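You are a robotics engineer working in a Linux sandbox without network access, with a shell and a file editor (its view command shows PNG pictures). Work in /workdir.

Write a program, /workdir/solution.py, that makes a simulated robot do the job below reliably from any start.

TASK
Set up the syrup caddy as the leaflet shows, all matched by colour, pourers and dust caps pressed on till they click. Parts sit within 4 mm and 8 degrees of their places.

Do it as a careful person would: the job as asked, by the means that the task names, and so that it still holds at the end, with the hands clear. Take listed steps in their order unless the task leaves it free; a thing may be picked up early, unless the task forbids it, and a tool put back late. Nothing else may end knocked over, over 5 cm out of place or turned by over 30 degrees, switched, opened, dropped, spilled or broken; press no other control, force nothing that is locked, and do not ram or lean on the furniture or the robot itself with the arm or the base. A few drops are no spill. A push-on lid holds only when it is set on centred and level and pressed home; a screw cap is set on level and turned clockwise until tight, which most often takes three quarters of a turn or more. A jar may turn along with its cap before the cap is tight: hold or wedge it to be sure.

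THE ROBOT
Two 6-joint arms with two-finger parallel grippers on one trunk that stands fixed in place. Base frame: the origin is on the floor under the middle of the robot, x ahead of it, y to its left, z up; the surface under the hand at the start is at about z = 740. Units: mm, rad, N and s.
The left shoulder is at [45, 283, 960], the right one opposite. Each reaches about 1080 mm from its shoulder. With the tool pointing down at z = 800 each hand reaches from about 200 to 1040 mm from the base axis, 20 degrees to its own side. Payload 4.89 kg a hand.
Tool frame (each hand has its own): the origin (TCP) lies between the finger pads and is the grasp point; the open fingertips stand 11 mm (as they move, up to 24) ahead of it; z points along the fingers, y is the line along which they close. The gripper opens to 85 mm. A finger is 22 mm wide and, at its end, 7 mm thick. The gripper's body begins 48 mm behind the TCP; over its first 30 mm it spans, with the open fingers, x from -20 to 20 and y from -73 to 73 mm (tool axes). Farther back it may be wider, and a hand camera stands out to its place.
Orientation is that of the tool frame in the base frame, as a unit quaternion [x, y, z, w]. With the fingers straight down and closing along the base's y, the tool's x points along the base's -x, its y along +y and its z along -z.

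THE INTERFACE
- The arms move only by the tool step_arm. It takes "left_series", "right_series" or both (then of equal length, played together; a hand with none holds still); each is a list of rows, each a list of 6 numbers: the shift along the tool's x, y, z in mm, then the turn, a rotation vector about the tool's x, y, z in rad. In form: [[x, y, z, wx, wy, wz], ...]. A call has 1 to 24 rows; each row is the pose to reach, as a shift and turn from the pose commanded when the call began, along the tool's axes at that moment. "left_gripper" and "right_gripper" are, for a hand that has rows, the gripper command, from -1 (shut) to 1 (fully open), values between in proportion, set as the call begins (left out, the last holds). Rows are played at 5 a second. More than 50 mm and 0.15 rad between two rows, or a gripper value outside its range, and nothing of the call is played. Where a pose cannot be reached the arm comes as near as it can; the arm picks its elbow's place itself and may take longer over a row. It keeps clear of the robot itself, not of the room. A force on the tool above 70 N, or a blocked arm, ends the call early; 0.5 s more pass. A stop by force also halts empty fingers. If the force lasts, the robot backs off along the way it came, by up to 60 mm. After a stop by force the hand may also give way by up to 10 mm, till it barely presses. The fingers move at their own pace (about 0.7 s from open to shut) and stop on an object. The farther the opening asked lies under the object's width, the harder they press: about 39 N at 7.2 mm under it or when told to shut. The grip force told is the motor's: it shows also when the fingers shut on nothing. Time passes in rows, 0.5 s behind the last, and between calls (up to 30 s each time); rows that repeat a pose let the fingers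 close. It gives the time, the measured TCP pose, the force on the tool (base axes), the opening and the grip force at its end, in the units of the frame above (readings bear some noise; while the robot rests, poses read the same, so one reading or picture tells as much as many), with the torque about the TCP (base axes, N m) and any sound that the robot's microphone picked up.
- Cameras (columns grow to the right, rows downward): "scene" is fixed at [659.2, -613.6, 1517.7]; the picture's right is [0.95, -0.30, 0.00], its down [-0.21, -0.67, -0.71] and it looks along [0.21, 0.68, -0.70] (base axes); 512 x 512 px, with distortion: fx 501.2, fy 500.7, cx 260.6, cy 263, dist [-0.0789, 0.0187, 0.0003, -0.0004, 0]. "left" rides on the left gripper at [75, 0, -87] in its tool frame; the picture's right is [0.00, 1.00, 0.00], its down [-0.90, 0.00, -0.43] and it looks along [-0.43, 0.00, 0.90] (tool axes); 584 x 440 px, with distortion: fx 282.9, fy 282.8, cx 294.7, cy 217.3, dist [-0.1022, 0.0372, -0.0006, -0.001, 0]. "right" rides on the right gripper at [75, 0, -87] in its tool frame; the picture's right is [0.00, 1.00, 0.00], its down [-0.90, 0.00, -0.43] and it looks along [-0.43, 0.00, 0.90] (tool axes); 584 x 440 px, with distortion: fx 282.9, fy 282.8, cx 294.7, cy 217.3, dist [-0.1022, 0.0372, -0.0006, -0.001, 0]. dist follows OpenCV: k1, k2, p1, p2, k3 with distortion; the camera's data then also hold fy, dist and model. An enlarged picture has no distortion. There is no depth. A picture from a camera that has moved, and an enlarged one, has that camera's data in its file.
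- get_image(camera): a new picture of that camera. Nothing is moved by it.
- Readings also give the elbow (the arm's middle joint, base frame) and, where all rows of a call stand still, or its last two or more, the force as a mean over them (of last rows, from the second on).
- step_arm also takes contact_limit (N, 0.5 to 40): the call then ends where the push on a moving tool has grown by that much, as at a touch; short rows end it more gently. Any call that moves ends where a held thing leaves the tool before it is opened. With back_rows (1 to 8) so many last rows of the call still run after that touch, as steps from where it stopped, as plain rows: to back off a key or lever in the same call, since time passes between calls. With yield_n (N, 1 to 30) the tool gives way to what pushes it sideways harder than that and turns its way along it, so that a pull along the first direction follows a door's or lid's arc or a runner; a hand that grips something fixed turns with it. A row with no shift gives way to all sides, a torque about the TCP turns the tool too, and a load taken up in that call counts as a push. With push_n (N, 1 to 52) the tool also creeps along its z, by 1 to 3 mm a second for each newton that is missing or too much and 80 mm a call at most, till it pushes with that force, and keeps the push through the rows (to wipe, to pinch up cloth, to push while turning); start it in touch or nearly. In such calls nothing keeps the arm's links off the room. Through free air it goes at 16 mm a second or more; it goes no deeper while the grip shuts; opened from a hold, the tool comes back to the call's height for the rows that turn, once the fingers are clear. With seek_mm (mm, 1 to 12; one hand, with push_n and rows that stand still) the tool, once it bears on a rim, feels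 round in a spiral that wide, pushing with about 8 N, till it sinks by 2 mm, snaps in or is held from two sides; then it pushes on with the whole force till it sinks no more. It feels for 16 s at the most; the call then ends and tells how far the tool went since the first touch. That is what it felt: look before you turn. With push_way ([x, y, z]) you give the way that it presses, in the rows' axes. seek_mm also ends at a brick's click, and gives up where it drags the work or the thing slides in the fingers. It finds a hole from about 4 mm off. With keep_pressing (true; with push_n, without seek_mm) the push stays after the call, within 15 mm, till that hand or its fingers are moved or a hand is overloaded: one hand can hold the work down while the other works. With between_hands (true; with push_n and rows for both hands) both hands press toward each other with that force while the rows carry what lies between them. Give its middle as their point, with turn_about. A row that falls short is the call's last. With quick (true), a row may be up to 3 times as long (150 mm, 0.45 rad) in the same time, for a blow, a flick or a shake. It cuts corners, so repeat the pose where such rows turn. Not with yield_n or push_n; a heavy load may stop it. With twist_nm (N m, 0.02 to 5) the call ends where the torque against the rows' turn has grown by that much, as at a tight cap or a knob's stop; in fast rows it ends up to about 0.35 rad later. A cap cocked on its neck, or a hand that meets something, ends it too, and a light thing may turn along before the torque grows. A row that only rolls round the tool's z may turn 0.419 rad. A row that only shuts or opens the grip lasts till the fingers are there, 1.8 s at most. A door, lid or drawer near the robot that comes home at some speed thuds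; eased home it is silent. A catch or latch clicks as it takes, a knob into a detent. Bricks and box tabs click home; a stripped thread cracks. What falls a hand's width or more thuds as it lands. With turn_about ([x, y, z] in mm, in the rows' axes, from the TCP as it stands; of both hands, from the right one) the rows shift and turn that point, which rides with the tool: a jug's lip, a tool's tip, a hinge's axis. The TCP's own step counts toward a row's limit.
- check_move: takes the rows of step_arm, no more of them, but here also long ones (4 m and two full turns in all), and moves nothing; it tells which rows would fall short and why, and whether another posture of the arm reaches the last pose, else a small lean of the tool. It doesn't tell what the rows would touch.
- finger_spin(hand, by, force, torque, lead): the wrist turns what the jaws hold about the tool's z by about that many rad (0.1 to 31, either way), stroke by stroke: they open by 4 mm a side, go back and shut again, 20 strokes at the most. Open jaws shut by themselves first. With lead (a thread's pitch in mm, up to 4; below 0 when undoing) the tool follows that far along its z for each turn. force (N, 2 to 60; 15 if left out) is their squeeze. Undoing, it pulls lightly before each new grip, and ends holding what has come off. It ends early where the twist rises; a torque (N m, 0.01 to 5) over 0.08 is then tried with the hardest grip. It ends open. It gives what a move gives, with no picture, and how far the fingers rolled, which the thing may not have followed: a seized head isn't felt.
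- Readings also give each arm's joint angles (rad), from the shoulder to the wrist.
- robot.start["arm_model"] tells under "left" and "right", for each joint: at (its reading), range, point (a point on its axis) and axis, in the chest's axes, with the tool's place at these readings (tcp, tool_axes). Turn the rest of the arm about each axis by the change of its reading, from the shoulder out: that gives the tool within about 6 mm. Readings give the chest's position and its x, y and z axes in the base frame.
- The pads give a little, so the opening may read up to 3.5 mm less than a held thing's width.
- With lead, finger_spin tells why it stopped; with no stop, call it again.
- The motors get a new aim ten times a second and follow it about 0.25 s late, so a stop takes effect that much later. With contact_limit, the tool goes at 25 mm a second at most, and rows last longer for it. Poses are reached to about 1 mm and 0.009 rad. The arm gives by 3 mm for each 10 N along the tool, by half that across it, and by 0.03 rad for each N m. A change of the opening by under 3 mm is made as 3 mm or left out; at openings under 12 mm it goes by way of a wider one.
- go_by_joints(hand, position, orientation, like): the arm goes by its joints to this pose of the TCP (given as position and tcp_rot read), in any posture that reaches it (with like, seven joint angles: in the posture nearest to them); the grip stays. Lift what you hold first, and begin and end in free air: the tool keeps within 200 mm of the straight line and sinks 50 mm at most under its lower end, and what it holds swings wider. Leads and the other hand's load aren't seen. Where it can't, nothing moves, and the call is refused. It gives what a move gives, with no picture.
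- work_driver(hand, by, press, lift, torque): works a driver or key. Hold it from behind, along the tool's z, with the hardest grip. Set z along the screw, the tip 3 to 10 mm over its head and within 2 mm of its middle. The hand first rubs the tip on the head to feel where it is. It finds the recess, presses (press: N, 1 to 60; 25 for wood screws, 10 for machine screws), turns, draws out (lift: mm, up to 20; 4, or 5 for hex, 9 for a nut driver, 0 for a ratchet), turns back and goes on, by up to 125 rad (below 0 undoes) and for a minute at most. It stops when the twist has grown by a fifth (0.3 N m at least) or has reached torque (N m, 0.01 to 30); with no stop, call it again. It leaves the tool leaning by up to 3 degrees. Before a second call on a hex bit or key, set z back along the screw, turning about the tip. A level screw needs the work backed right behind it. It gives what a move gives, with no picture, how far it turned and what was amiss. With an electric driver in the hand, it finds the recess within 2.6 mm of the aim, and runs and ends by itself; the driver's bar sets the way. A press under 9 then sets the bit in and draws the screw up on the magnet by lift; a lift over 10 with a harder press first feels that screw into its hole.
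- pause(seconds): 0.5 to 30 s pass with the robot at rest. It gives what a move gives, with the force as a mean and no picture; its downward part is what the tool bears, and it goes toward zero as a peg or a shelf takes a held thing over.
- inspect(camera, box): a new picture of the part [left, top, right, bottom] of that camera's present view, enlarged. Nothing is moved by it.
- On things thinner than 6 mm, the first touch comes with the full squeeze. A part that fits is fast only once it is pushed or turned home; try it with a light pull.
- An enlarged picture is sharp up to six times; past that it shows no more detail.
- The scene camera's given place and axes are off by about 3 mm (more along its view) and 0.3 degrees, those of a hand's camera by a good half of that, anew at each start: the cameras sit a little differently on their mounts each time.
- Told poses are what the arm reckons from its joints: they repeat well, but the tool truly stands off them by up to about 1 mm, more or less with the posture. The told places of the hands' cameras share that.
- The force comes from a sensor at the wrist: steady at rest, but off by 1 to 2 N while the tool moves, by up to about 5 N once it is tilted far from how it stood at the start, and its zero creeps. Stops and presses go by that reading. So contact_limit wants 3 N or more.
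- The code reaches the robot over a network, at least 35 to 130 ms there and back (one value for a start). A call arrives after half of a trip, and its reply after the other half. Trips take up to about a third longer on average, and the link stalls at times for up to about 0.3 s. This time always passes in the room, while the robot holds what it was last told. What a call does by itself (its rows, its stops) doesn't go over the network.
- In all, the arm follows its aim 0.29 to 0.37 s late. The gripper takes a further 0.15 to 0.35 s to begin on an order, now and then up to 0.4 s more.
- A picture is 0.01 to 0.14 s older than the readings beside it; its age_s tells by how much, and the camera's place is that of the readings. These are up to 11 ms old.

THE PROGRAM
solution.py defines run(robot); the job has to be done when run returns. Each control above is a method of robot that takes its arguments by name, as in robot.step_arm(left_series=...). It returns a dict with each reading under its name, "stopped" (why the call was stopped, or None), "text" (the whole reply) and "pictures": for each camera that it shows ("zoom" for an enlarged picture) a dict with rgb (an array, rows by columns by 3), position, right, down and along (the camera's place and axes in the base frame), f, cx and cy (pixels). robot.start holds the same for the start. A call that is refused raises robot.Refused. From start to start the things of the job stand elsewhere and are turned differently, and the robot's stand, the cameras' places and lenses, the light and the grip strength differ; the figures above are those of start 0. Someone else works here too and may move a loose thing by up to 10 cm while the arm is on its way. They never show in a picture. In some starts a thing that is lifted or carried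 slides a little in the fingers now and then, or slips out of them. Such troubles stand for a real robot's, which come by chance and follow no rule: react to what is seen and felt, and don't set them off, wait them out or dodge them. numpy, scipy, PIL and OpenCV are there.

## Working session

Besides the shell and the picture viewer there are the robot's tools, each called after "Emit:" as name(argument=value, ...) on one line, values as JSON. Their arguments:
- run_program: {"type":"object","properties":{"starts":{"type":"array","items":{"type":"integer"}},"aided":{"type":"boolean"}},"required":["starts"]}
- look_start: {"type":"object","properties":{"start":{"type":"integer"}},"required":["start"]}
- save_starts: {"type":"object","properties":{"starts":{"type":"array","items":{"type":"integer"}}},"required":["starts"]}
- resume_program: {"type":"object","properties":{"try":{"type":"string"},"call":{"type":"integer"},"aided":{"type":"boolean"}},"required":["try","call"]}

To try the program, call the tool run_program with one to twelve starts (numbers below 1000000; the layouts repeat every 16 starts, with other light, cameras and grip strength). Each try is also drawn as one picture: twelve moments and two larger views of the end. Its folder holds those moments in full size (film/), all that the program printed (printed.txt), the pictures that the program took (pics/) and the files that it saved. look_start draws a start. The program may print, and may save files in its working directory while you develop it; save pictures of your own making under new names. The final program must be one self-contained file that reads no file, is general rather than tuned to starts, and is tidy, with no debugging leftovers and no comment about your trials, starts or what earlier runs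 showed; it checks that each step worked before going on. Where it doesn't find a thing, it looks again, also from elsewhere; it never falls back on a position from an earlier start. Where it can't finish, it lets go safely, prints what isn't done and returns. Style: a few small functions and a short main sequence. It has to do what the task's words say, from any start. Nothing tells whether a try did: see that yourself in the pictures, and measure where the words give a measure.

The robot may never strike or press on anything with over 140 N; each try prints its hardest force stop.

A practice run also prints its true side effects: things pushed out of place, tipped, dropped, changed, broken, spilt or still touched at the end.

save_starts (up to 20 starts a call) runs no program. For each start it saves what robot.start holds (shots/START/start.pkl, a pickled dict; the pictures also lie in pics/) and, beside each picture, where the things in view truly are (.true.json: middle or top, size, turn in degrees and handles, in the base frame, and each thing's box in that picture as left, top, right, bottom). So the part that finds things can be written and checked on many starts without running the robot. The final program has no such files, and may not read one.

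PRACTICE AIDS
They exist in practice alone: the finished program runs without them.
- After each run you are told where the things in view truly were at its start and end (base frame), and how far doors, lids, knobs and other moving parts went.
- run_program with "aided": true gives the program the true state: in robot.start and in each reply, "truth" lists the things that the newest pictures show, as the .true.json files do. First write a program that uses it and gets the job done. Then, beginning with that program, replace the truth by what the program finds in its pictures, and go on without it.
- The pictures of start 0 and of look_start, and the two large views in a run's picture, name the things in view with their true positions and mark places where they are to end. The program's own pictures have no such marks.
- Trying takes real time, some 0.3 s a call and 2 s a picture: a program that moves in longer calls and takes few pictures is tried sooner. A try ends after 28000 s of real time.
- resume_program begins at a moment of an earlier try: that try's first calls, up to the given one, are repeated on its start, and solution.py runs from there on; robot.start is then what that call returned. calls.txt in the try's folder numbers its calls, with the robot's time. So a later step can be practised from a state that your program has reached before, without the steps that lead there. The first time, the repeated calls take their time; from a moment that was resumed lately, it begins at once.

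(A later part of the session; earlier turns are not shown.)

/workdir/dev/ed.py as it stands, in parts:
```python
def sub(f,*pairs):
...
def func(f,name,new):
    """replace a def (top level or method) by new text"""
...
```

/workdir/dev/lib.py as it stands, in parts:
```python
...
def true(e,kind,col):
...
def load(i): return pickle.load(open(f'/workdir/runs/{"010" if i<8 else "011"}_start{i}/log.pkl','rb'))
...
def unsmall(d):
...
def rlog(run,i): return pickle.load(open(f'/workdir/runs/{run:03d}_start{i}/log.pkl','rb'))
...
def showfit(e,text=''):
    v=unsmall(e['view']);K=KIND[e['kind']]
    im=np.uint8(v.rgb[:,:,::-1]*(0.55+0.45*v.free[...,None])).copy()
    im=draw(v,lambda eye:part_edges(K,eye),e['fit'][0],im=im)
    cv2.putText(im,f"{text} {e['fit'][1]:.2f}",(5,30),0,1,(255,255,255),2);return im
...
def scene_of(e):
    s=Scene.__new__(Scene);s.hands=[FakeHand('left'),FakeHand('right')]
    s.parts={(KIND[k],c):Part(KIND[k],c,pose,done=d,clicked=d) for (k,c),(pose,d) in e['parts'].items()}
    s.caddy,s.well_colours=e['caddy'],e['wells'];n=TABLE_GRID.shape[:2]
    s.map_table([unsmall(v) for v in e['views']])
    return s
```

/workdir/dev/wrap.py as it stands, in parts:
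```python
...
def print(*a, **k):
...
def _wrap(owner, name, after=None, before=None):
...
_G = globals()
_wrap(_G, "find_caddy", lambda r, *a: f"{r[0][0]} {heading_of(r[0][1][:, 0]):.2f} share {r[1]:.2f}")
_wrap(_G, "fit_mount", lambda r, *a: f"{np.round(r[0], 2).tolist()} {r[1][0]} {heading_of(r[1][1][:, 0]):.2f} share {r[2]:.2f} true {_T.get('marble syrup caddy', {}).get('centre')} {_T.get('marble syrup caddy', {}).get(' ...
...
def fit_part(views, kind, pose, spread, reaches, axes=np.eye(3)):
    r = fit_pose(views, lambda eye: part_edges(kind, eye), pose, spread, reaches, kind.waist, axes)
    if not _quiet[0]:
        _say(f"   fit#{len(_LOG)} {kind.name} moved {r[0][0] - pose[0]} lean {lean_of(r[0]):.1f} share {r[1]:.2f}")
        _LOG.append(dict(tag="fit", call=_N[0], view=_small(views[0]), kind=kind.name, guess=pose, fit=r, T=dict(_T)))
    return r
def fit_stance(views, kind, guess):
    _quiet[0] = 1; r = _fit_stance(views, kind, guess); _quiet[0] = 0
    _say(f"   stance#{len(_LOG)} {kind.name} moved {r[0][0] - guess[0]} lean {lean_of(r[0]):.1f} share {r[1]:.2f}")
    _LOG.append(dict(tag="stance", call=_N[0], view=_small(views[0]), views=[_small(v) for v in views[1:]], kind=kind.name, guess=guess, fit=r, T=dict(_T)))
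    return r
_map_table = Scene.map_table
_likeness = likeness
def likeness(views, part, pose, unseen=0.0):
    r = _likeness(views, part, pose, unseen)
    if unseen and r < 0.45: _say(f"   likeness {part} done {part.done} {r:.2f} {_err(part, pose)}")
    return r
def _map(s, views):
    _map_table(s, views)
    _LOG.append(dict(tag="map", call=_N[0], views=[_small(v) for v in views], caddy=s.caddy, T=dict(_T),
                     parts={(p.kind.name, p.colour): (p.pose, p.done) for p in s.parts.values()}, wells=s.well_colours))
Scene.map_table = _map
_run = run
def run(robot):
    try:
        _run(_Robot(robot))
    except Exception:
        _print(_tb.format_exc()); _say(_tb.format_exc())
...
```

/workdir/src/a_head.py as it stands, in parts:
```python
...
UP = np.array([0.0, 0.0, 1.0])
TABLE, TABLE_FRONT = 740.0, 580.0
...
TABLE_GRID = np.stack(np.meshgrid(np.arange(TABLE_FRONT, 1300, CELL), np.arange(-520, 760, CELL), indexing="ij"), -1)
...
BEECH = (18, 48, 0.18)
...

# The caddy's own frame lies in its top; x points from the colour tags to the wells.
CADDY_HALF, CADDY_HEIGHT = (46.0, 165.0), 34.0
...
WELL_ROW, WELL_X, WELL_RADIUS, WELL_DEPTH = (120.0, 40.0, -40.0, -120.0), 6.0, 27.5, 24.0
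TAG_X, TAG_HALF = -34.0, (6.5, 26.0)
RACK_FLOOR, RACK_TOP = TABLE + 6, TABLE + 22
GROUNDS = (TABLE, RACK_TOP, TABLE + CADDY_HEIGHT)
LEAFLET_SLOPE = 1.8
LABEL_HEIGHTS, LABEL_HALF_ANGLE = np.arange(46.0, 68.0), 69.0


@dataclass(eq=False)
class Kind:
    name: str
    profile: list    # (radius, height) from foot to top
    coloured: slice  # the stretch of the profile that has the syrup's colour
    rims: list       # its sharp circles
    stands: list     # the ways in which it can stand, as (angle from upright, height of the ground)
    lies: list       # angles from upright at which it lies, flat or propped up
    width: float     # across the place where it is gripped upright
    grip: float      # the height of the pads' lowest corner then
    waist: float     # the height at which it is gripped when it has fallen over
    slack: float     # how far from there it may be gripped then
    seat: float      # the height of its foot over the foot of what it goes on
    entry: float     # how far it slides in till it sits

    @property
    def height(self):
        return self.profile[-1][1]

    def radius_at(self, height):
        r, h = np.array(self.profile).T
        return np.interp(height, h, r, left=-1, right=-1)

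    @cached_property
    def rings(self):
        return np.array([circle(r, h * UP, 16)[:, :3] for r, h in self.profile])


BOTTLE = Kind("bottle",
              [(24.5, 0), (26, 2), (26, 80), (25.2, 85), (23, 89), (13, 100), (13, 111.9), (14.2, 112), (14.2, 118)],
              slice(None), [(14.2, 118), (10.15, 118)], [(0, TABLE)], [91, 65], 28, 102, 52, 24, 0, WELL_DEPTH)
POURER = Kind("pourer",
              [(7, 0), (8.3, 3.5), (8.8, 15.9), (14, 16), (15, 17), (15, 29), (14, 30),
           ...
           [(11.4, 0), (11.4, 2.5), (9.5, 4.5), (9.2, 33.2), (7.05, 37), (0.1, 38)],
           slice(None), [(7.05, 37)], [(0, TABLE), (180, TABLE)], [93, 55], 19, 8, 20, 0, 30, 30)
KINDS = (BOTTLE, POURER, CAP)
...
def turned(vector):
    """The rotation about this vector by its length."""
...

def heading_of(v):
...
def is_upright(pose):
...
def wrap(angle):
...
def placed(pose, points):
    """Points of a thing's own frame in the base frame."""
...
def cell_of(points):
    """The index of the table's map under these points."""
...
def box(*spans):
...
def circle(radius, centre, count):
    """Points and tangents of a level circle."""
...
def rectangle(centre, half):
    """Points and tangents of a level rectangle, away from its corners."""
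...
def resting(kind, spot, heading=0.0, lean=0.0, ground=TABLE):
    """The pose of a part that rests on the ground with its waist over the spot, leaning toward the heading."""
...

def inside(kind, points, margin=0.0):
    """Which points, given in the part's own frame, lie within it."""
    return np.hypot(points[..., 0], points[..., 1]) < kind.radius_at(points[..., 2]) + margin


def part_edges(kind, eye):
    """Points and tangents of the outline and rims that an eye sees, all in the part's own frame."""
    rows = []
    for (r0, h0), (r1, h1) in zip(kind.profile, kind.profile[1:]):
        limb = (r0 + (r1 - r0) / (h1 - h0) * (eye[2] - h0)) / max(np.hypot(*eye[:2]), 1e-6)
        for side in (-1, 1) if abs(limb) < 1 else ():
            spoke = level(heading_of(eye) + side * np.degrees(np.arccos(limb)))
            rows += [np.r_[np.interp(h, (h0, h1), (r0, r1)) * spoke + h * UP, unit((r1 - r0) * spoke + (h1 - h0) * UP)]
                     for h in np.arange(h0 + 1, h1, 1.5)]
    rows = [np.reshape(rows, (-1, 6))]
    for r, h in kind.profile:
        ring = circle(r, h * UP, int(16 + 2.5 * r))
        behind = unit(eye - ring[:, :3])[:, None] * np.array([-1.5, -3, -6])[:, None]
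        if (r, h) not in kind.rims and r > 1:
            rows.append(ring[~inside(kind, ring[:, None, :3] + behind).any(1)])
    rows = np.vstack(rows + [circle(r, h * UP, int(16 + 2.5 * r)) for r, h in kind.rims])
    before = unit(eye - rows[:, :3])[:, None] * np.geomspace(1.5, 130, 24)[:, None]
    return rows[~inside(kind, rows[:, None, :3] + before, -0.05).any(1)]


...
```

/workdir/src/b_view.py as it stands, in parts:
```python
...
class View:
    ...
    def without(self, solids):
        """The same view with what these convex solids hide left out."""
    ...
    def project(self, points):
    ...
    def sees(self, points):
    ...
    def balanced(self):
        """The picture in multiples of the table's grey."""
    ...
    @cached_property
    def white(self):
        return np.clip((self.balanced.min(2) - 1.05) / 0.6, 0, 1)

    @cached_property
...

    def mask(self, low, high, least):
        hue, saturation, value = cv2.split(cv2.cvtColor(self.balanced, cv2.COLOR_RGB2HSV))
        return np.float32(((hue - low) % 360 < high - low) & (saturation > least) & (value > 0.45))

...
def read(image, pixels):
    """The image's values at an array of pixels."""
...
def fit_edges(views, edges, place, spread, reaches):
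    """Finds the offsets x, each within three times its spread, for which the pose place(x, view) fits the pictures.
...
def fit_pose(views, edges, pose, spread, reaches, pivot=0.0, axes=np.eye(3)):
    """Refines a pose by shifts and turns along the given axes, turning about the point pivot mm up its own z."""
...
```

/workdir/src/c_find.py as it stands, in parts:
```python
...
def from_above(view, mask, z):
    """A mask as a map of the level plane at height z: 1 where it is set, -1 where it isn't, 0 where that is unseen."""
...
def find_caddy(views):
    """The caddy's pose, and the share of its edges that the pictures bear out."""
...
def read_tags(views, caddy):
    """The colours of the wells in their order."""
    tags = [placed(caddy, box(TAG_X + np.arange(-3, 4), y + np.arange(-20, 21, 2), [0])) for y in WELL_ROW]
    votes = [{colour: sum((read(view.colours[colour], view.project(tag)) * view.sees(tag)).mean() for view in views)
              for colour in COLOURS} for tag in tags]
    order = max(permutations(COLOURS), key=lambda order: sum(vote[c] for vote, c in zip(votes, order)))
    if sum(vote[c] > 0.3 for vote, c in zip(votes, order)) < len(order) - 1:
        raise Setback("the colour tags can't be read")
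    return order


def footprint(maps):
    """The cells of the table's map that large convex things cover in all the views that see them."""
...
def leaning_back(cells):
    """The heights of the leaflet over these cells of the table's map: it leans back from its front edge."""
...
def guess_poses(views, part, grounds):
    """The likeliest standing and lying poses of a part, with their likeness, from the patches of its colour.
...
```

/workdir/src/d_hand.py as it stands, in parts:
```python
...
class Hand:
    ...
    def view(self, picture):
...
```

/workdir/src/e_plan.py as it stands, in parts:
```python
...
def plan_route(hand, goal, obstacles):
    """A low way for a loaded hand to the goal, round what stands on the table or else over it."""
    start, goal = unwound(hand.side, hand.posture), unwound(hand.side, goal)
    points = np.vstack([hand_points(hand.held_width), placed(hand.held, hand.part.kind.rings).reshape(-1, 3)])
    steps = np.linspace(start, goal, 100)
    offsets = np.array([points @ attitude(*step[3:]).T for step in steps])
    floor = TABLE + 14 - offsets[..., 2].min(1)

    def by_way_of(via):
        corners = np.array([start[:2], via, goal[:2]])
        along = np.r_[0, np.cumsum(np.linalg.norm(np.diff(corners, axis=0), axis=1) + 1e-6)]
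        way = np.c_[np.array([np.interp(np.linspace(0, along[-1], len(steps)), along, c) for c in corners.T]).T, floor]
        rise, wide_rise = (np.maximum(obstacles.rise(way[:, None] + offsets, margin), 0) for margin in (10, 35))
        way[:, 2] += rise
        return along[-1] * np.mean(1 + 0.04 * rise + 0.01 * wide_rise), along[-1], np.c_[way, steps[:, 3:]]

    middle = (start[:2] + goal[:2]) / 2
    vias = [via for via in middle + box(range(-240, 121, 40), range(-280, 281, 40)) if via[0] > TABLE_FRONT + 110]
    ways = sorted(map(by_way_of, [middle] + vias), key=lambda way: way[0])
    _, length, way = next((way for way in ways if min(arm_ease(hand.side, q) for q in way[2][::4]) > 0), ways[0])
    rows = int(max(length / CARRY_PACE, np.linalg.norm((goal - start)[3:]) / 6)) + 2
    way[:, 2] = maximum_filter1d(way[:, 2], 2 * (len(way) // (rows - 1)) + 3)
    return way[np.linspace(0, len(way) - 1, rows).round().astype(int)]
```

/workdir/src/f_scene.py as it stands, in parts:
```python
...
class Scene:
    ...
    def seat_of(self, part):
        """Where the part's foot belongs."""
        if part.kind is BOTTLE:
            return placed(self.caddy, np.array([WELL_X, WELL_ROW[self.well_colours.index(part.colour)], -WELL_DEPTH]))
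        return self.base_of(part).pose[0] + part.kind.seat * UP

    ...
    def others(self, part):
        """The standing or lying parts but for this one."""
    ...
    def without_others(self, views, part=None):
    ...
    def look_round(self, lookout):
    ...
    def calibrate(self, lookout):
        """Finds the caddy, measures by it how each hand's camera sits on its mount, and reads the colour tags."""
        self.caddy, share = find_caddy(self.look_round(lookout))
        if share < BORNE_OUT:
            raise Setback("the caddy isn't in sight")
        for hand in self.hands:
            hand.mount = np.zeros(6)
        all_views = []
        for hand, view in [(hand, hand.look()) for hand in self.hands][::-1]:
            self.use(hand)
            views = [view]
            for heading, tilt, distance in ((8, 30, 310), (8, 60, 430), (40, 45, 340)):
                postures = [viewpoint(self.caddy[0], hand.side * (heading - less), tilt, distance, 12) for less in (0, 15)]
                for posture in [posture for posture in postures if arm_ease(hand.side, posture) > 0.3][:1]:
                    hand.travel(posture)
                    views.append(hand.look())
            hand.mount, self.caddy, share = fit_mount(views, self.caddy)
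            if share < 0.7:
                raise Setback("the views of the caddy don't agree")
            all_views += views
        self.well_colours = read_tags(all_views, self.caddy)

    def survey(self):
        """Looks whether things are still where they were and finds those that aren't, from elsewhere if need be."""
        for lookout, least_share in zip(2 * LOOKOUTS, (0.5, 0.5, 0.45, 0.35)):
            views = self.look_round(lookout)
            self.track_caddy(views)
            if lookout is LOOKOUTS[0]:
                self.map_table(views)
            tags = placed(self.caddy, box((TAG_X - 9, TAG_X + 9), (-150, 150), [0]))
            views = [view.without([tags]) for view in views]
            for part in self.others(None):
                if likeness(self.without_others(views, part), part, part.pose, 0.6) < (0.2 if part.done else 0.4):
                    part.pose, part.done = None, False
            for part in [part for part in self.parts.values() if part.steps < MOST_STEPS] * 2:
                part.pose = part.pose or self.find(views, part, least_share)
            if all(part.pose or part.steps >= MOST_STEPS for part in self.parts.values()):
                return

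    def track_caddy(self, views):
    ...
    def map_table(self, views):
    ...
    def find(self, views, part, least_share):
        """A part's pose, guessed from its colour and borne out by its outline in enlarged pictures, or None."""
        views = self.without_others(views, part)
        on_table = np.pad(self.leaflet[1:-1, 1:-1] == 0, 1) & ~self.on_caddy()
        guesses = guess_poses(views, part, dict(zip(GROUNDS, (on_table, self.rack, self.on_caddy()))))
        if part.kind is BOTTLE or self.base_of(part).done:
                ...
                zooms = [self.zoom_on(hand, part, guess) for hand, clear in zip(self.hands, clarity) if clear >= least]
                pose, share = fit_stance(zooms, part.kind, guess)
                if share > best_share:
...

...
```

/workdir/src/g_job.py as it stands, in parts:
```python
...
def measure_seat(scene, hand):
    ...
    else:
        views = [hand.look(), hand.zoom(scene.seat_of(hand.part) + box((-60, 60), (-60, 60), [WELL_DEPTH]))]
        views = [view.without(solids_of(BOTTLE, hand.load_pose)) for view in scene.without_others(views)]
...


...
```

View /workdir/pics/a.png

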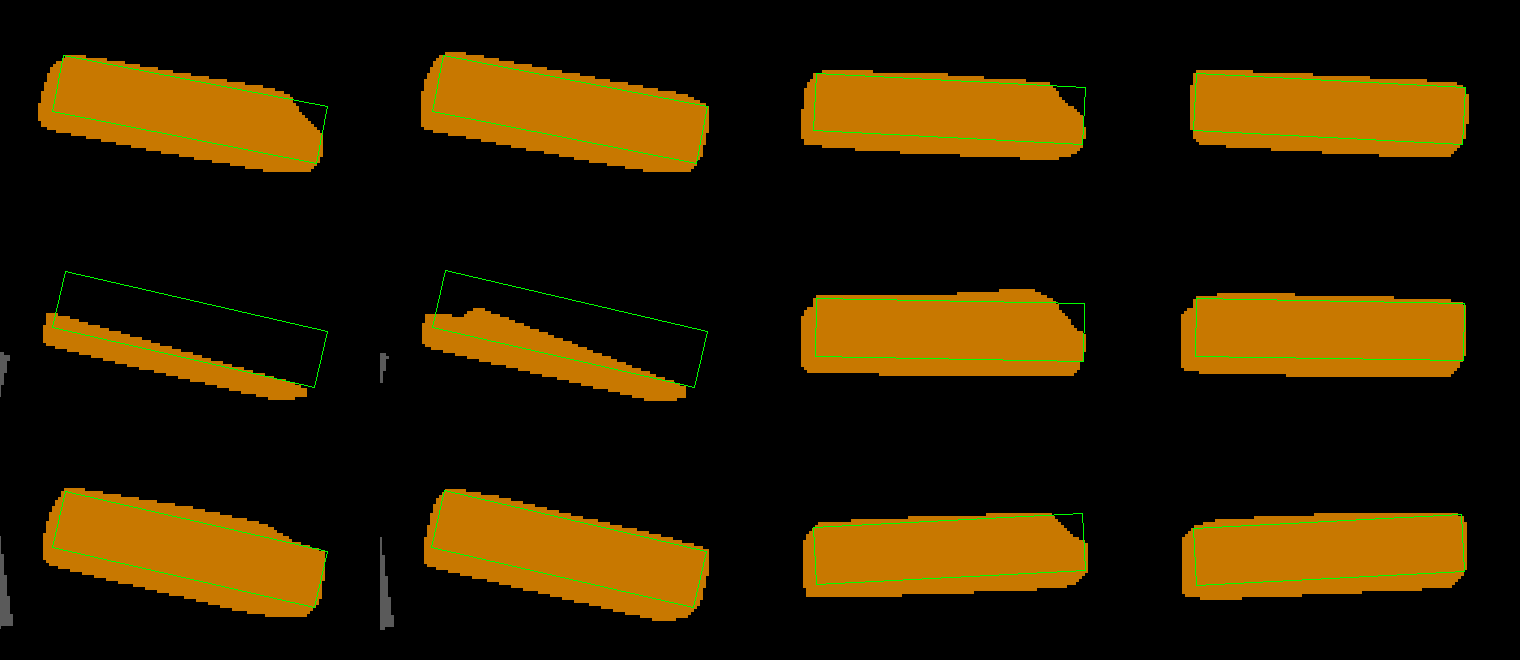

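```bash
cd /workdir && cat > dev/t28.py <<'E'
exec(open('/workdir/dev/lib.py').read())
ims=[]
for d in sorted(glob.glob('runs/02[1-4]_start*')):
    L=[e for e in pickle.load(open(d+'/log.pkl','rb')) if e['tag']=='map']
    e=L[len(L)//2];t=e['T']['beech pourer rest']
    P=np.array(t['centre'])+11*UP+box(range(-100,101,5),(-19,-16,16,19),[0])@turned(t['yaw']*UP).T
    out=[]
    for v in map(unsmall,e['views']):
        hsv=cv2.cvtColor(v.balanced,cv2.COLOR_RGB2HSV);s=read(hsv,v.project(P))[v.sees(P)]
        out.append(np.round(np.percentile(s,[25,50,75],axis=0).T.ravel(),2))
    print(d[5:],*out)
E
python3 dev/t28.py
```

```text
021_start17 [49.82 69.04 81.38  0.2   0.23  0.26  1.81  1.88  2.  ] [41.54 51.34 58.94  0.23  0.26  0.3   2.03  2.12  2.14]
021_start19 [47.59 59.44 68.41  0.23  0.26  0.31  2.08  2.09  2.16] [36.07 39.59 42.63  0.3   0.33  0.37  2.25  2.34  2.36]
021_start20 [53.16 64.29 67.31  0.2   0.23  0.28  2.    2.03  2.06] [36.98 39.6  40.84  0.3   0.32  0.36  2.19  2.24  2.3 ]
021_start21 [35.05 37.42 39.09  0.34  0.36  0.38  2.15  2.31  2.41] [35.02 36.58 38.23  0.35  0.37  0.39  2.08  2.25  2.35]
021_start23 [38.41 42.68 45.13  0.28  0.31  0.36  2.33  2.37  2.4 ] [37.56 42.43 46.17  0.29  0.32  0.36  2.2   2.26  2.28]
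021_start28 [35.05 38.13 39.92  0.34  0.36  0.38  2.15  2.36  2.47] [40.34 50.27 57.79  0.26  0.3   0.34  2.07  2.11  2.12]
022_start32 [36.75 38.87 39.9   0.33  0.35  0.39  2.37  2.42  2.46] [35.2  36.65 37.84  0.35  0.38  0.39  2.32  2.39  2.47]
022_start33 [40.57 44.32 47.1   0.25  0.29  0.33  2.28  2.33  2.37] [46.23 56.29 63.46  0.22  0.25  0.31  2.16  2.17  2.2 ]
022_start34 [46.09 55.01 59.76  0.23  0.26  0.32  2.15  2.16  2.17] [34.85 36.4  37.31  0.34  0.36  0.39  2.36  2.45  2.51]
022_start35 [43.42 45.36 48.11  0.26  0.29  0.32  2.14  2.17  2.2 ] [43.06 49.68 54.2   0.24  0.27  0.33  2.1   2.11  2.12]
023_start34 [35.51 38.19 40.66  0.31  0.34  0.36  2.17  2.37  2.43] [35.01 36.76 39.2   0.32  0.34  0.37  2.16  2.35  2.47]
023_start36 [38.87 41.51 43.49  0.28  0.31  0.35  2.26  2.3   2.35] [36.46 37.73 39.52  0.32  0.36  0.38  2.26  2.33  2.4 ]
023_start37 [37.46 40.99 43.44  0.32  0.34  0.38  2.29  2.32  2.34] [35.48 36.71 37.64  0.35  0.37  0.39  2.22  2.29  2.33]
023_start38 [44.81 51.99 60.28  0.23  0.26  0.31  2.17  2.18  2.2 ] [36.38 38.45 39.79  0.31  0.34  0.38  2.3   2.38  2.42]
023_start39 [38.4  44.82 51.04  0.28  0.32  0.36  2.22  2.25  2.26] [36.98 38.68 40.79  0.32  0.34  0.37  2.21  2.3   2.41]
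023_start40 [37.53 45.85 55.79  0.26  0.3   0.34  1.79  2.05  2.08] [33.82 35.18 40.13  0.32  0.35  0.39  1.99  2.16  2.26]
024_start41 [38.85 41.7  44.15  0.3   0.32  0.35  2.2   2.26  2.3 ] [35.71 37.62 39.49  0.32  0.35  0.37  2.24  2.31  2.38]
024_start42 [41.84 45.44 50.92  0.27  0.31  0.35  2.22  2.24  2.26] [33.99 34.76 35.91  0.35  0.37  0.39  2.37  2.42  2.49]
024_start43 [72.65 76.24 79.89  0.15  0.17  0.2   1.89  1.9   1.9 ] [59.   67.66 76.42  0.21  0.22  0.25  1.89  1.93  2.01]
024_start44 [50.67 54.71 57.24  0.2   0.23  0.28  2.02  2.03  2.04] [39.4  41.02 43.47  0.3   0.33  0.35  2.15  2.19  2.24]
024_start45 [38.93 41.05 43.05  0.31  0.33  0.36  2.19  2.22  2.27] [36.8  38.63 39.73  0.34  0.36  0.38  2.2   2.25  2.34]
024_start46 [36.75 41.4  44.13  0.3   0.33  0.38  2.26  2.35  2.4 ] [34.53 36.65 38.33  0.33  0.36  0.39  2.16  2.3   2.4 ]
```

```bash
cd /workdir && cp -r src keep/src_v2 && cat dev/ed.py && grep -n "CADDY_\|caddy_edges\|GROUNDS\|\.stands\|RACK_\|BEECH\|\.rack\|on_caddy\|footprint" src/*.py | cut -c1-170; python3 - <<'E'
import json,glob
for i in range(16):
    d=json.load(open(glob.glob(f'/workdir/shots/{i}/pics/*scene.true.json')[0]))
    T={t['name']:t for t in d['things']}
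    r=T['beech pourer rest'];import numpy as np
    a=np.radians(r['yaw']);u=np.array([np.cos(a),np.sin(a)]);v=np.array([-u[1],u[0]])
    print(i,r['size'],r['centre'],r['yaw'],sorted([(round(float((np.array(t['centre'][:2])-r['centre'][:2])@u)),round(float((np.array(t['centre'][:2])-r['centre'][:2])@v))) for n,t in T.items() if n.endswith('pourer')]))
E
```

```text
def sub(f,*pairs):
    s=open('/workdir/src/'+f).read()
    for a,b in zip(pairs[::2],pairs[1::2]):
        assert s.count(a)==1,(f,s.count(a),a)
        s=s.replace(a,b)
    open('/workdir/src/'+f,'w').write(s)
def func(f,name,new):
    """replace a def (top level or method) by new text"""
    import re
    s=open('/workdir/src/'+f).read()
    m=re.search(r'^( *)def '+name+r'\(',s,re.M);ind=m.group(1)
    e=re.search(r'\n\n+(?= {0,%d}\S)|\n*\Z'%len(ind),s[m.start():])
    open('/workdir/src/'+f,'w').write(s[:m.start()]+new.strip('\n')+s[m.start()+e.start():])
src/a_head.py:28:BEECH = (18, 48, 0.18)
src/a_head.py:34:CADDY_HALF, CADDY_HEIGHT = (46.0, 165.0), 34.0
src/a_head.py:35:CADDY_BODY = np.array(list(product((-46.0, 46.0), (-165.0, 165.0), (-CADDY_HEIGHT, 0.0))))
src/a_head.py:38:RACK_FLOOR, RACK_TOP = TABLE + 6, TABLE + 22
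src/a_head.py:39:GROUNDS = (TABLE, RACK_TOP, TABLE + CADDY_HEIGHT)
src/a_head.py:78:              slice(3, 7), [(3.45, 60), (2.55, 60)], [(0, RACK_FLOOR), (0, TABLE)], [93, 65, 40], 30, 18, 23, 0, 102, 16)
src/a_head.py:204:def caddy_edges(_eye):
src/a_head.py:205:    rows = [rectangle((0, 0, 0), CADDY_HALF)]
src/b_view.py:156:    x, share = fit_edges(views, caddy_edges, place, np.array([20, 20, 0.05, 5, 2, 2, 2, 0.2, 0.2, 0.2]), (12, 4, 2, 1, 1))
src/c_find.py:11:    white = sum(from_above(view, view.white, TABLE + CADDY_HEIGHT) for view in views)
src/c_find.py:15:        beyond = (np.abs(offsets @ turned(heading * UP)[:2, :2]) - CADDY_HALF).max(-1)
src/c_find.py:17:        guesses.append((match.max(), heading, np.r_[TABLE_GRID.reshape(-1, 2)[match.argmax()], TABLE + CADDY_HEIGHT]))
src/c_find.py:19:    fits = [fit_pose(views, caddy_edges, (middle, turned((heading + turn) * UP)), (20, 20, 0, 0, 0, 5), (15, 6, 4, 2, 1))
src/c_find.py:35:def footprint(maps):
src/c_find.py:90:    for lean, ground in [part.kind.stands[0]] + [(part.kind.lies[0], ground) for ground in grounds]:
src/c_find.py:120:        high = is_upright(guess) and guess[0][2] > RACK_FLOOR + 2
src/c_find.py:121:        poses = [guess] if high else [resting(kind, spot, 0, *stand) for stand in kind.stands]
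src/c_find.py:124:        ground = min(GROUNDS, key=lambda z: abs(z - placed(guess, kind.rings)[..., 2].min()))
src/f_scene.py:12:        self.caddy = self.well_colours = self.leaflet = self.rack = None
src/f_scene.py:31:    def on_caddy(self):
src/f_scene.py:32:        return (np.abs((TABLE_GRID - self.caddy[0][:2]) @ self.caddy[1][:2, :2]) < CADDY_HALF).all(-1)
src/f_scene.py:36:        heights = np.float32(np.maximum(self.leaflet, RACK_TOP * self.rack))
src/f_scene.py:38:            heights[self.rack] = 0
src/f_scene.py:39:        heights[self.on_caddy()] = TABLE + CADDY_HEIGHT
src/f_scene.py:116:        caddy, share = fit_pose(views, caddy_edges, self.caddy, (5, 5, 0, 0, 0, 2), (6, 3, 1.5))
src/f_scene.py:126:        views = [view.without([placed(self.caddy, 1.05 * CADDY_BODY)]) for view in views]
src/f_scene.py:127:        paper = footprint([from_above(view, view.white, TABLE) for view in views])
src/f_scene.py:128:        beech = [from_above(view, view.mask(*BEECH) * (1 - view.colours["yellow"]), RACK_TOP) for view in views]
src/f_scene.py:129:        self.rack = np.any([footprint([seen]) for seen in beech], 0)
src/f_scene.py:130:        self.leaflet = leaning_back(paper & (cv2.dilate(np.uint8(self.rack), np.ones((13, 13))) == 0))
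src/f_scene.py:135:        on_table = np.pad(self.leaflet[1:-1, 1:-1] == 0, 1) & ~self.on_caddy()
src/f_scene.py:136:        guesses = guess_poses(views, part, dict(zip(GROUNDS, (on_table, self.rack, self.on_caddy()))))
src/g_job.py:74:        pose, share = fit_pose(views, caddy_edges, scene.caddy, (5, 5, 0, 0, 0, 1), (6, 2, 1, 0.7))Traceback (most recent call last):
  File "<stdin>", line 5, in <module>
KeyError: 'beech pourer rest'
```

```bash
cd /workdir && python3 - <<'E'
import json,glob
import numpy as np
for i in range(16):
    T={}
    for f in glob.glob(f'/workdir/shots/{i}/pics/*.true.json'):
        T.update({t['name']:t for t in json.load(open(f))['things']})
    r=T.get('beech pourer rest')
    if not r: print(i,list(T)); continue
    a=np.radians(r['yaw']);u=np.array([np.cos(a),np.sin(a)]);v=np.array([-u[1],u[0]])
    print(i,r['size'],r['centre'],r['yaw'],sorted([(round(float((np.array(t['centre'][:2])-r['centre'][:2])@u)),round(float((np.array(t['centre'][:2])-r['centre'][:2])@v))) for n,t in T.items() if n.endswith('pourer')]))
E
python3 - <<'E'
exec(open('/workdir/dev/lib.py').read())
e=[e for e in rlog(24,44) if e['tag']=='map'][-1];t=e['T']['beech pourer rest']
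ims=[]
for v in map(unsmall,e['views']):
    g=np.stack(np.meshgrid(np.arange(45,-45,-.25),np.arange(130,-130,-.25),[0],indexing='ij'),-1)[:,:,0]
    P=np.array(t['centre'])+11*UP+g@turned((t['yaw']+90)*UP).T
    ims.append(np.uint8(read(v.rgb,v.project(P)))[:,:,::-1])
cv2.imwrite('/workdir/pics/a.png',np.vstack(ims))
E
```

```text
0 ['marble syrup caddy', 'purple syrup bottle', 'red syrup bottle', 'blue syrup bottle', 'yellow syrup bottle', 'purple pourer', 'purple dust cap', 'red pourer', 'red dust cap', 'blue pourer', 'blue dust cap', 'yellow pourer', 'yellow dust cap']
1 [224.0, 48.0, 22.0] [916.0, -191.0, 751.0] -87.0 [(-87, 0), (-29, 0), (29, -1), (87, -1)]
2 [224.0, 48.0, 22.0] [928.0, -182.0, 751.0] -87.0 [(-87, 1), (-29, 1), (29, 0), (87, 0)]
3 ['marble syrup caddy', 'purple syrup bottle', 'red syrup bottle', 'blue syrup bottle', 'yellow syrup bottle', 'purple pourer', 'purple dust cap', 'red pourer', 'red dust cap', 'blue pourer', 'blue dust cap', 'yellow pourer', 'yellow dust cap']
4 ['marble syrup caddy', 'purple syrup bottle', 'red syrup bottle', 'blue syrup bottle', 'yellow syrup bottle', 'purple pourer', 'purple dust cap', 'red pourer', 'red dust cap', 'blue pourer', 'blue dust cap', 'yellow pourer', 'yellow dust cap']
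5 ['marble syrup caddy', 'purple syrup bottle', 'red syrup bottle', 'blue syrup bottle', 'yellow syrup bottle', 'purple pourer', 'purple dust cap', 'red pourer', 'red dust cap', 'blue pourer', 'blue dust cap', 'yellow pourer', 'yellow dust cap']
6 ['marble syrup caddy', 'purple syrup bottle', 'red syrup bottle', 'blue syrup bottle', 'yellow syrup bottle', 'purple pourer', 'purple dust cap', 'red pourer', 'red dust cap', 'blue pourer', 'blue dust cap', 'yellow pourer', 'yellow dust cap']
7 ['marble syrup caddy', 'purple syrup bottle', 'red syrup bottle', 'blue syrup bottle', 'yellow syrup bottle', 'purple pourer', 'purple dust cap', 'red pourer', 'red dust cap', 'blue pourer', 'blue dust cap', 'yellow pourer', 'yellow dust cap']
8 [224.0, 48.0, 22.0] [925.0, -168.0, 751.0] -82.0 [(-87, 0), (-28, 0), (29, 0), (87, 1)]
9 ['marble syrup caddy', 'purple syrup bottle', 'red syrup bottle', 'blue syrup bottle', 'yellow syrup bottle', 'purple pourer', 'purple dust cap', 'red pourer', 'red dust cap', 'blue pourer', 'blue dust cap', 'yellow pourer', 'yellow dust cap']
10 ['marble syrup caddy', 'purple syrup bottle', 'red syrup bottle', 'blue syrup bottle', 'yellow syrup bottle', 'purple pourer', 'purple dust cap', 'red pourer', 'red dust cap', 'blue pourer', 'blue dust cap', 'yellow pourer', 'yellow dust cap']
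11 ['marble syrup caddy', 'purple syrup bottle', 'red syrup bottle', 'blue syrup bottle', 'yellow syrup bottle', 'purple pourer', 'purple dust cap', 'red pourer', 'red dust cap', 'blue pourer', 'blue dust cap', 'yellow pourer', 'yellow dust cap']
12 ['marble syrup caddy', 'purple syrup bottle', 'red syrup bottle', 'blue syrup bottle', 'yellow syrup bottle', 'purple pourer', 'purple dust cap', 'red pourer', 'red dust cap', 'blue pourer', 'blue dust cap', 'yellow pourer', 'yellow dust cap']
13 ['marble syrup caddy', 'purple syrup bottle', 'red syrup bottle', 'blue syrup bottle', 'yellow syrup bottle', 'purple pourer', 'purple dust cap', 'red pourer', 'red dust cap', 'blue pourer', 'blue dust cap', 'yellow pourer', 'yellow dust cap']
14 ['marble syrup caddy', 'purple syrup bottle', 'red syrup bottle', 'blue syrup bottle', 'yellow syrup bottle', 'purple pourer', 'purple dust cap', 'red pourer', 'red dust cap', 'blue pourer', 'blue dust cap', 'yellow pourer', 'yellow dust cap']
15 [224.0, 48.0, 22.0] [930.0, -218.0, 751.0] -79.0 [(-87, 0), (-29, -1), (30, 0), (88, 0)]
```

View /workdir/pics/a.png

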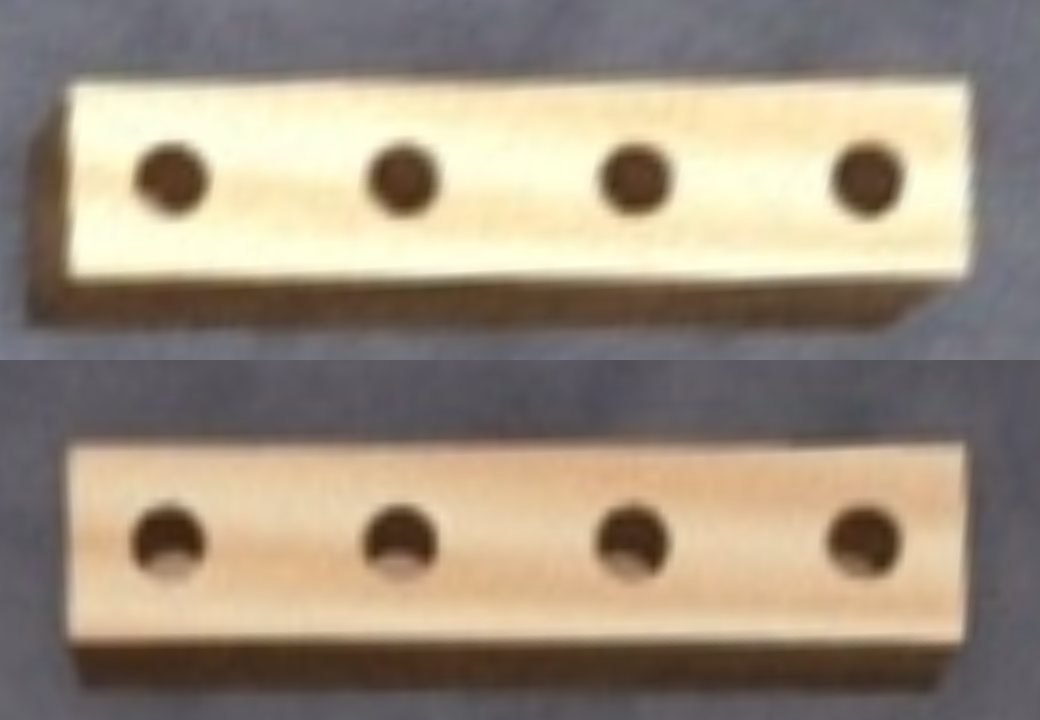

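```bash
cd /workdir && python3 - <<'E'
exec(open('dev/ed.py').read())
s=open('src/a_head.py').read()
a=s.index("# The caddy's own frame lies");b=s.index("@dataclass(eq=False)\nclass Kind")
s=s[:a]+'''LEAFLET_SLOPE = 1.8
LABEL_HEIGHTS, LABEL_HALF_ANGLE = np.arange(46.0, 68.0), 69.0
TAG_HALF = (6.5, 26.0)


@dataclass(eq=False)
class Block:
    """A level block with a row of holes along its y; its own frame lies in the middle of its top."""
    shade: str
    half: tuple
    top: float
    holes: list
    radius: float
    depth: float
    tags: list

    def edges(self, _eye):
        """Points and tangents of the edges in its top."""
        rims = [circle(self.radius, hole, int(1.5 * self.radius)) for hole in self.holes]
        return np.vstack([rectangle((0, 0, 0), self.half), *rims, *(rectangle(tag, TAG_HALF) for tag in self.tags)])

    def body(self, pose):
        return placed(pose, box(*np.outer(self.half, (-1.05, 1.05)), (TABLE - self.top, 0)))

    def cells(self, pose, margin=0.0):
        """What it covers of the table's map."""
        return (np.abs((TABLE_GRID - pose[0][:2]) @ pose[1][:2, :2]) - self.half).max(-1) < margin


CADDY = Block("white", (46, 165), TABLE + 34, [(6, y, 0) for y in (120, 40, -40, -120)], 27.5, 24,
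              [(-34, y, 0.5) for y in (120, 40, -40, -120)])
RACK = Block("beech", (24, 112), TABLE + 22, [(0, y, 0) for y in (87, 29, -29, -87)], 9.4, 16, [])
GROUNDS = (TABLE, RACK.top, CADDY.top, RACK.top - RACK.depth)


'''+s[b:]
a=s.index("def caddy_edges");s=s[:a].rstrip()+"\n\n\n"
open('src/a_head.py','w').write(s)
sub('a_head.py','BEECH = (18, 48, 0.18)','BEECH = (18, 90, 0.12)',
 '    stands: list     # the ways in which it can stand, as (angle from upright, height of the ground)\n    lies: list       # angles from upright at which it lies, flat or propped up',
 '    stands: list     # angles from upright at which it stands\n    lies: list       # those at which it lies, flat or propped up',
 '[(0, TABLE)], [91, 65], 28, 102, 52, 24, 0, WELL_DEPTH)','[0], [91, 65], 28, 102, 52, 24, 0, CADDY.depth)',
 '[(0, RACK_FLOOR), (0, TABLE)]','[0]','[(0, TABLE), (180, TABLE)]','[0, 180]')
sub('b_view.py','''    def white(self):
        return np.clip((self.balanced.min(2) - 1.05) / 0.6, 0, 1)
''','''    def shades(self):
        return {"white": np.clip((self.balanced.min(2) - 1.05) / 0.6, 0, 1), "beech": self.mask(*BEECH, 1.3)}
''','def mask(self, low, high, least):','def mask(self, low, high, least, darkest=0.45):','(value > 0.45)','(value > darkest)',
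'caddy_edges','CADDY.edges')
func('c_find.py','find_caddy','''
def find_block(views, block):
    """A block's pose, and the share of its edges that the pictures bear out."""
    seen = sum(from_above(view, view.shades[block.shade], block.top) for view in views)
    offsets = TABLE_GRID[:161, :161] - TABLE_GRID[80, 80]
    guesses = []
    for heading in range(-90, 90, 3):
        beyond = (np.abs(offsets @ turned(heading * UP)[:2, :2]) - block.half).max(-1)
        match = cv2.filter2D(seen, -1, np.select([beyond < 0, beyond < 25], [1.0, -1.3]), borderType=cv2.BORDER_CONSTANT)
        guesses.append((match.max(), heading, np.r_[TABLE_GRID.reshape(-1, 2)[match.argmax()], block.top]))
    _, heading, middle = max(guesses, key=lambda guess: guess[0])
    fits = [fit_pose(views, block.edges, (middle, turned((heading + turn) * UP)), (20, 20, 0, 0, 0, 5), (15, 6, 4, 2, 1))
            for turn in (-2, 0, 2, 178, 180, 182)]
    return max(fits, key=lambda fit: fit[1])


def track_block(views, block, last):
    """A block's pose, near the last one or else anywhere; the last one if the pictures bear out no other."""
    pose, share = fit_pose(views, block.edges, last, (5, 5, 0, 0, 0, 2), (6, 3, 1.5))
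    if share < 0.7:
        pose, share = max((pose, share), find_block(views, block), key=lambda fit: fit[1])
    return pose if share > 0.5 else last
''')
sub('c_find.py','[placed(caddy, box(TAG_X + np.arange(-3, 4), y + np.arange(-20, 21, 2), [0])) for y in WELL_ROW]',
 '[placed(caddy, tag + box(range(-3, 4), range(-20, 21, 2), [0])) for tag in CADDY.tags]',
 '''    for lean, ground in [part.kind.stands[0]] + [(part.kind.lies[0], ground) for ground in grounds]:
        allowed, height, starts = grounds.get(ground, grounds[TABLE]), placed(pose(np.zeros(3)), part.kind.waist * UP)[2], []
''','''    for lean, ground in [*product([0], GROUNDS), *product(part.kind.lies[:1], GROUNDS[:-1])]:
        allowed, height, starts = grounds[ground], placed(pose(np.zeros(3)), part.kind.waist * UP)[2], []
''')
func('c_find.py','fit_stance','''
def fit_stance(views, kind, guess):
    """The pose that fits best among the ways in which a part can rest about as guessed, and its share of edges."""
    spot, lowest = placed(guess, kind.waist * UP)[:2], placed(guess, kind.rings)[..., 2].min()
    ground = next((ground for ground in GROUNDS if abs(ground - lowest) < 2.5), lowest)

    def fit(heading, lean, *spread):
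        def place(x, view=views[0]):
            p, R = resting(kind, spot + x[:2], heading + x[2], lean + x[3], ground + x[4])
            return p + x[5:] * (view is not views[0]), R  # two cameras never quite agree

        x, share = fit_edges(views, kind.edges, place, np.r_[8, 8, spread, 1, 1, 1], (9, 4, 2, 1, 0.5))
        return place(x), share

    if abs(guess[1][2, 2]) > 0.94:
        fits = [fit(0, lean, 0, 0, 0.4) for lean in (kind.stands if ground in GROUNDS else [0])]
    else:
        headings = heading_of(guess[1][:, 2]) + np.array([-25, 0, 25, 155, 180, 205])
        fits = [fit(heading, lean, 15, 8, 1) for heading, lean in product(headings, kind.lies)]
    return max(fits, key=lambda fit: fit[1])
''')
# part_edges and inside become methods of Kind
s=open('src/a_head.py').read()
a=s.index("def inside(");t=s[a:].strip();s=s[:a].rstrip()+"\n\n\n"
t=t.replace('def inside(kind,','def holds(self,').replace('def part_edges(kind,','def edges(self,').replace('inside(kind, ','self.holds(').replace('kind.','self.').replace('\n\n\n','\n\n')
t='\n'.join('    '+l if l else l for l in t.split('\n'))
k="for r, h in self.profile])\n"
s=s.replace(k,k+"\n"+t+"\n",1)
open('src/a_head.py','w').write(s)
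sub('b_view.py','lambda eye: part_edges(kind, eye)','kind.edges')
sub('f_scene.py','self.caddy = self.well_colours = self.leaflet = self.rack = None','self.caddy = self.rack = self.well_colours = self.leaflet = None',
'return placed(self.caddy, np.array([WELL_X, WELL_ROW[self.well_colours.index(part.colour)], -WELL_DEPTH]))',
'return placed(self.caddy, CADDY.holes[self.well_colours.index(part.colour)] - CADDY.depth * UP)',
'''    def on_caddy(self):
        return (np.abs((TABLE_GRID - self.caddy[0][:2]) @ self.caddy[1][:2, :2]) < CADDY_HALF).all(-1)
''','''    def grounds(self):
        """For each height at which a part can rest, the cells of the table's map where it can."""
        on_caddy, holes = CADDY.cells(self.caddy), placed(self.rack, np.array(RACK.holes))[:, :2]
        on_table = np.pad(self.leaflet[1:-1, 1:-1] == 0, 1) & ~on_caddy & ~RACK.cells(self.rack, -12)
        in_hole = np.linalg.norm(TABLE_GRID[:, :, None] - holes, axis=-1).min(-1) < RACK.radius
        return dict(zip(GROUNDS, (on_table, RACK.cells(self.rack), on_caddy, in_hole)))
''',
'''        heights = np.float32(np.maximum(self.leaflet, RACK_TOP * self.rack))
        if seating and is_upright(part.pose):
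            heights[self.rack] = 0
        heights[self.on_caddy()] = TABLE + CADDY_HEIGHT
''','''        heights, rack = np.float32(self.leaflet), RACK.cells(self.rack)
        if not (seating and rack[cell_of(part.pose[0])]):
            heights[rack] = RACK.top
        heights[CADDY.cells(self.caddy)] = CADDY.top
''',
'''        """Finds the caddy, measures by it how each hand's camera sits on its mount, and reads the colour tags."""
        self.caddy, share = find_caddy(self.look_round(lookout))
''','''        """Finds the rack and the caddy, reads its colour tags and measures by it how each hand's camera is mounted."""
        views = self.look_round(lookout)
        (self.rack, _), (self.caddy, share) = find_block(views, RACK), find_block(views, CADDY)
''',
'''            self.track_caddy(views)
''','''            self.track_blocks(self.without_others(views))
''','self.map_table(views)','self.map_leaflet(views)',
'box((TAG_X - 9, TAG_X + 9), (-150, 150), [0]))','np.vstack([tag + box((-9, 9), (-30, 30), [0]) for tag in CADDY.tags]))',
'''        on_table = np.pad(self.leaflet[1:-1, 1:-1] == 0, 1) & ~self.on_caddy()
        guesses = guess_poses(views, part, dict(zip(GROUNDS, (on_table, self.rack, self.on_caddy()))))
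''','''        guesses = guess_poses(views, part, self.grounds())
''')
func('f_scene.py','track_caddy','''
    def track_blocks(self, views):
        caddy = track_block(views, CADDY, self.caddy)
        for part in self.others(None):
            if part.done:
                part.pose = placed(caddy, (part.pose[0] - self.caddy[0]) @ self.caddy[1]), part.pose[1]
        self.caddy, self.rack = caddy, track_block(views, RACK, self.rack)
''')
func('f_scene.py','map_table','''
    def map_leaflet(self, views):
        views = [view.without([CADDY.body(self.caddy), RACK.body(self.rack)]) for view in views]
        paper = footprint([from_above(view, view.shades["white"], TABLE) for view in views])
        self.leaflet = leaning_back(paper & ~RACK.cells(self.rack, 25))
''')
sub('g_job.py','caddy_edges','CADDY.edges','[WELL_DEPTH]','[CADDY.depth]')
sub('e_plan.py','for q in way[2][::4])','for q in way[2][4::4])')

w=open('dev/wrap.py').read()
w=w.replace('''_wrap(_G, "find_caddy", lambda r, *a: f"{r[0][0]}''','''_wrap(_G, "find_block", lambda r, v, b: f"{b.shade} {r[0][0]}''').replace('lambda eye: part_edges(kind, eye)','kind.edges').replace('Scene.map_table','Scene.map_leaflet').replace('caddy=s.caddy,','caddy=s.caddy, rack=s.rack,')
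open('dev/wrap.py','w').write(w)
w=open('dev/lib.py').read()
w=w.replace('lambda eye:part_edges(K,eye)','K.edges').replace("    s.map_table([unsmall(v) for v in e['views']])","    s.views=[unsmall(v) for v in e['views']];s.rack,s.rack_share=(e['rack'],1) if 'rack' in e else find_block(s.without_others(s.views),RACK)\n    s.map_leaflet(s.views)")
open('dev/lib.py','w').write(w)
E
cat > dev/t29.py <<'E'
exec(open('/workdir/dev/lib.py').read())
from multiprocessing import Pool
def one(d):
    L=[e for e in pickle.load(open(d+'/log.pkl','rb')) if e['tag']=='map'];out=[]
    for e in (L[0],L[6],L[-1]):
        t0=time.time();s=scene_of(e);t=e['T']['beech pourer rest']
        out.append(f"{s.rack[0][:2]-t['centre'][:2]} {(heading_of(s.rack[1][:,0])-t['yaw'])%180-90:.1f} {s.rack_share:.2f} {time.time()-t0:.1f}s")
    return d[5:]+' '+' | '.join(out)
cv2.setNumThreads(1)
with Pool(4) as p: print('\n'.join(p.map(one,sorted(glob.glob('runs/02[1-4]_start*')))))
E
nproc; python3 dev/t29.py
```

```text
2multiprocessing.pool.RemoteTraceback: 
"""
Traceback (most recent call last):
  File "/workdir/dev/t29.py", line 6, in one
    t0=time.time();s=scene_of(e);t=e['T']['beech pourer rest']
                     ~~~~~~~~^^^
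  File "<string>", line 45, in scene_of
  File "<string>", line 975, in map_leaflet
  File "<string>", line 55, in body
  File "<string>", line 184, in placed
ValueError: matmul: Input operand 1 does not have enough dimensions (has 0, gufunc core with signature (n?,k),(k,m?)->(n?,m?) requires 1)
"""

The above exception was the direct cause of the following exception:

Traceback (most recent call last):
  File "/workdir/dev/t29.py", line 10, in <module>
    with Pool(4) as p: print('\n'.join(p.map(one,sorted(glob.glob('runs/02[1-4]_start*')))))
                                       ~~~~~^^^^^^^^^^^^^^^^^^^^^^^^^^^^^^^^^^^^^^^^^^^^^^
ValueError: matmul: Input operand 1 does not have enough dimensions (has 0, gufunc core with signature (n?,k),(k,m?)->(n?,m?) requires 1)
```

```bash
cd /workdir && python3 - <<'E'
exec(open('/workdir/dev/lib.py').read())
for r,s in ((21,17),(24,41)):
    e=[e for e in rlog(r,s) if e['tag']=='map'][0];print(e.keys(), np.shape(e.get('rack')))
E
```

```text
dict_keys(['tag', 'call', 'views', 'caddy', 'leaflet', 'rack', 'T', 'parts', 'wells']) (18432,)
dict_keys(['tag', 'call', 'views', 'caddy', 'T', 'parts', 'wells']) ()
```

```bash
cd /workdir && sed -i "s/if 'rack' in e else/if isinstance(e.get('rack'),tuple) else/" dev/lib.py && sed -i 's/Pool(4)/Pool(2)/' dev/t29.py && python3 dev/t29.py
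```

```text
021_start17 [-1.35  1.39] -0.0 0.60 1.1s | [-0.65 -0.  ] 0.1 0.83 0.9s | [-1.22 -0.07] -0.2 0.83 1.0s
021_start19 [0.45 0.97] 0.1 0.67 1.2s | [0.13 0.59] -0.1 1.00 1.4s | [0.04 0.28] 0.0 0.98 1.1s
021_start20 [ 0.46 -0.11] 0.2 0.65 1.1s | [ 0.35 -0.77] 0.1 0.96 1.2s | [ 0.69 -1.21] 0.4 0.94 1.0s
021_start21 [1.21 0.52] 0.4 0.66 1.2s | [1.35 0.51] 0.4 1.00 1.1s | [0.48 1.13] 0.4 0.98 1.1s
021_start23 [0.37 1.02] -0.0 0.68 1.3s | [0.39 1.25] -0.1 0.97 1.0s | [0.65 1.3 ] 0.1 0.95 1.1s
021_start28 [-0.18  2.08] -0.1 0.65 1.1s | [-0.52  1.47] -0.0 0.95 0.9s | [0.02 1.03] -0.1 0.90 1.0s
022_start32 [0.11 0.57] 0.4 0.71 1.1s | [-0.02  0.02] 0.3 0.98 1.0s | [0.4  0.15] 0.5 0.97 1.0s
022_start33 [ 0.56 -1.  ] 0.2 0.70 1.1s | [ 0.81 -1.01] -0.3 1.00 1.0s | [ 0.77 -1.19] 0.6 1.00 1.1s
022_start34 [1.06 0.9 ] 0.1 0.71 1.1s | [0.83 0.68] 0.2 0.97 1.0s | [1.27 0.27] 0.2 0.98 1.0s
022_start35 [-0.03  0.81] 0.1 0.68 1.1s | [-0.16  0.7 ] -0.1 0.94 0.9s | [-0.36  0.11] -0.1 0.94 1.0s
023_start34 [1.21 2.09] 0.1 0.69 1.0s | [1.08 1.62] 0.0 0.99 0.9s | [0.68 1.18] 0.2 0.96 1.0s
023_start36 [-0.15 -0.82] 0.2 0.68 1.2s | [-0.16 -0.76] 0.2 1.00 0.9s | [ 0.37 -0.4 ] 0.4 1.00 1.1s
023_start37 [0.67 0.69] 0.3 0.65 1.2s | [0.69 1.45] 0.3 0.98 1.3s | [0.79 1.23] 0.5 0.98 1.1s
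023_start38 [0.4  0.32] -0.0 0.68 1.0s | [0.67 0.14] 0.0 0.98 1.0s | [ 0.48 -0.98] -0.0 0.98 1.0s
023_start39 [-0.86  1.29] 0.1 0.69 1.2s | [-0.77  0.99] 0.0 0.99 0.9s | [-0.57  0.6 ] 0.1 0.97 1.0s
023_start40 [-0.54  0.94] -0.2 0.64 1.2s | [-0.43  0.86] -0.1 0.97 1.3s | [-0.27  0.84] -0.1 0.97 1.3s
024_start41 [-0.1  -0.28] 0.2 0.65 1.1s | [-0.12 -0.36] 0.2 0.98 1.0s | [ 0.27 -0.49] 0.3 0.95 1.4s
024_start42 [-0.49  0.5 ] -0.4 0.67 1.2s | [-1.07  0.3 ] -0.5 0.98 0.9s | [-0.32 -0.25] -0.3 0.98 1.0s
024_start43 [ 0.08 -0.54] -0.5 0.65 1.2s | [-0.66  0.42] -0.5 0.95 1.0s | [-0.79  0.09] -0.4 0.88 1.2s
024_start44 [0.51 1.2 ] -0.0 0.67 1.1s | [0.43 0.74] -0.1 0.99 1.0s | [-0.47  0.7 ] -0.0 0.98 1.0s
024_start45 [-0.55  0.48] -0.1 0.67 1.1s | [-0.67  0.54] -0.2 0.99 1.0s | [-1.33 -0.32] -0.0 0.99 1.0s
024_start46 [-0.5  -0.03] -0.2 0.70 1.1s | [-0.92 -0.41] -0.2 0.85 1.0s | [-0.38 -0.02] -0.2 0.91 1.0s
```

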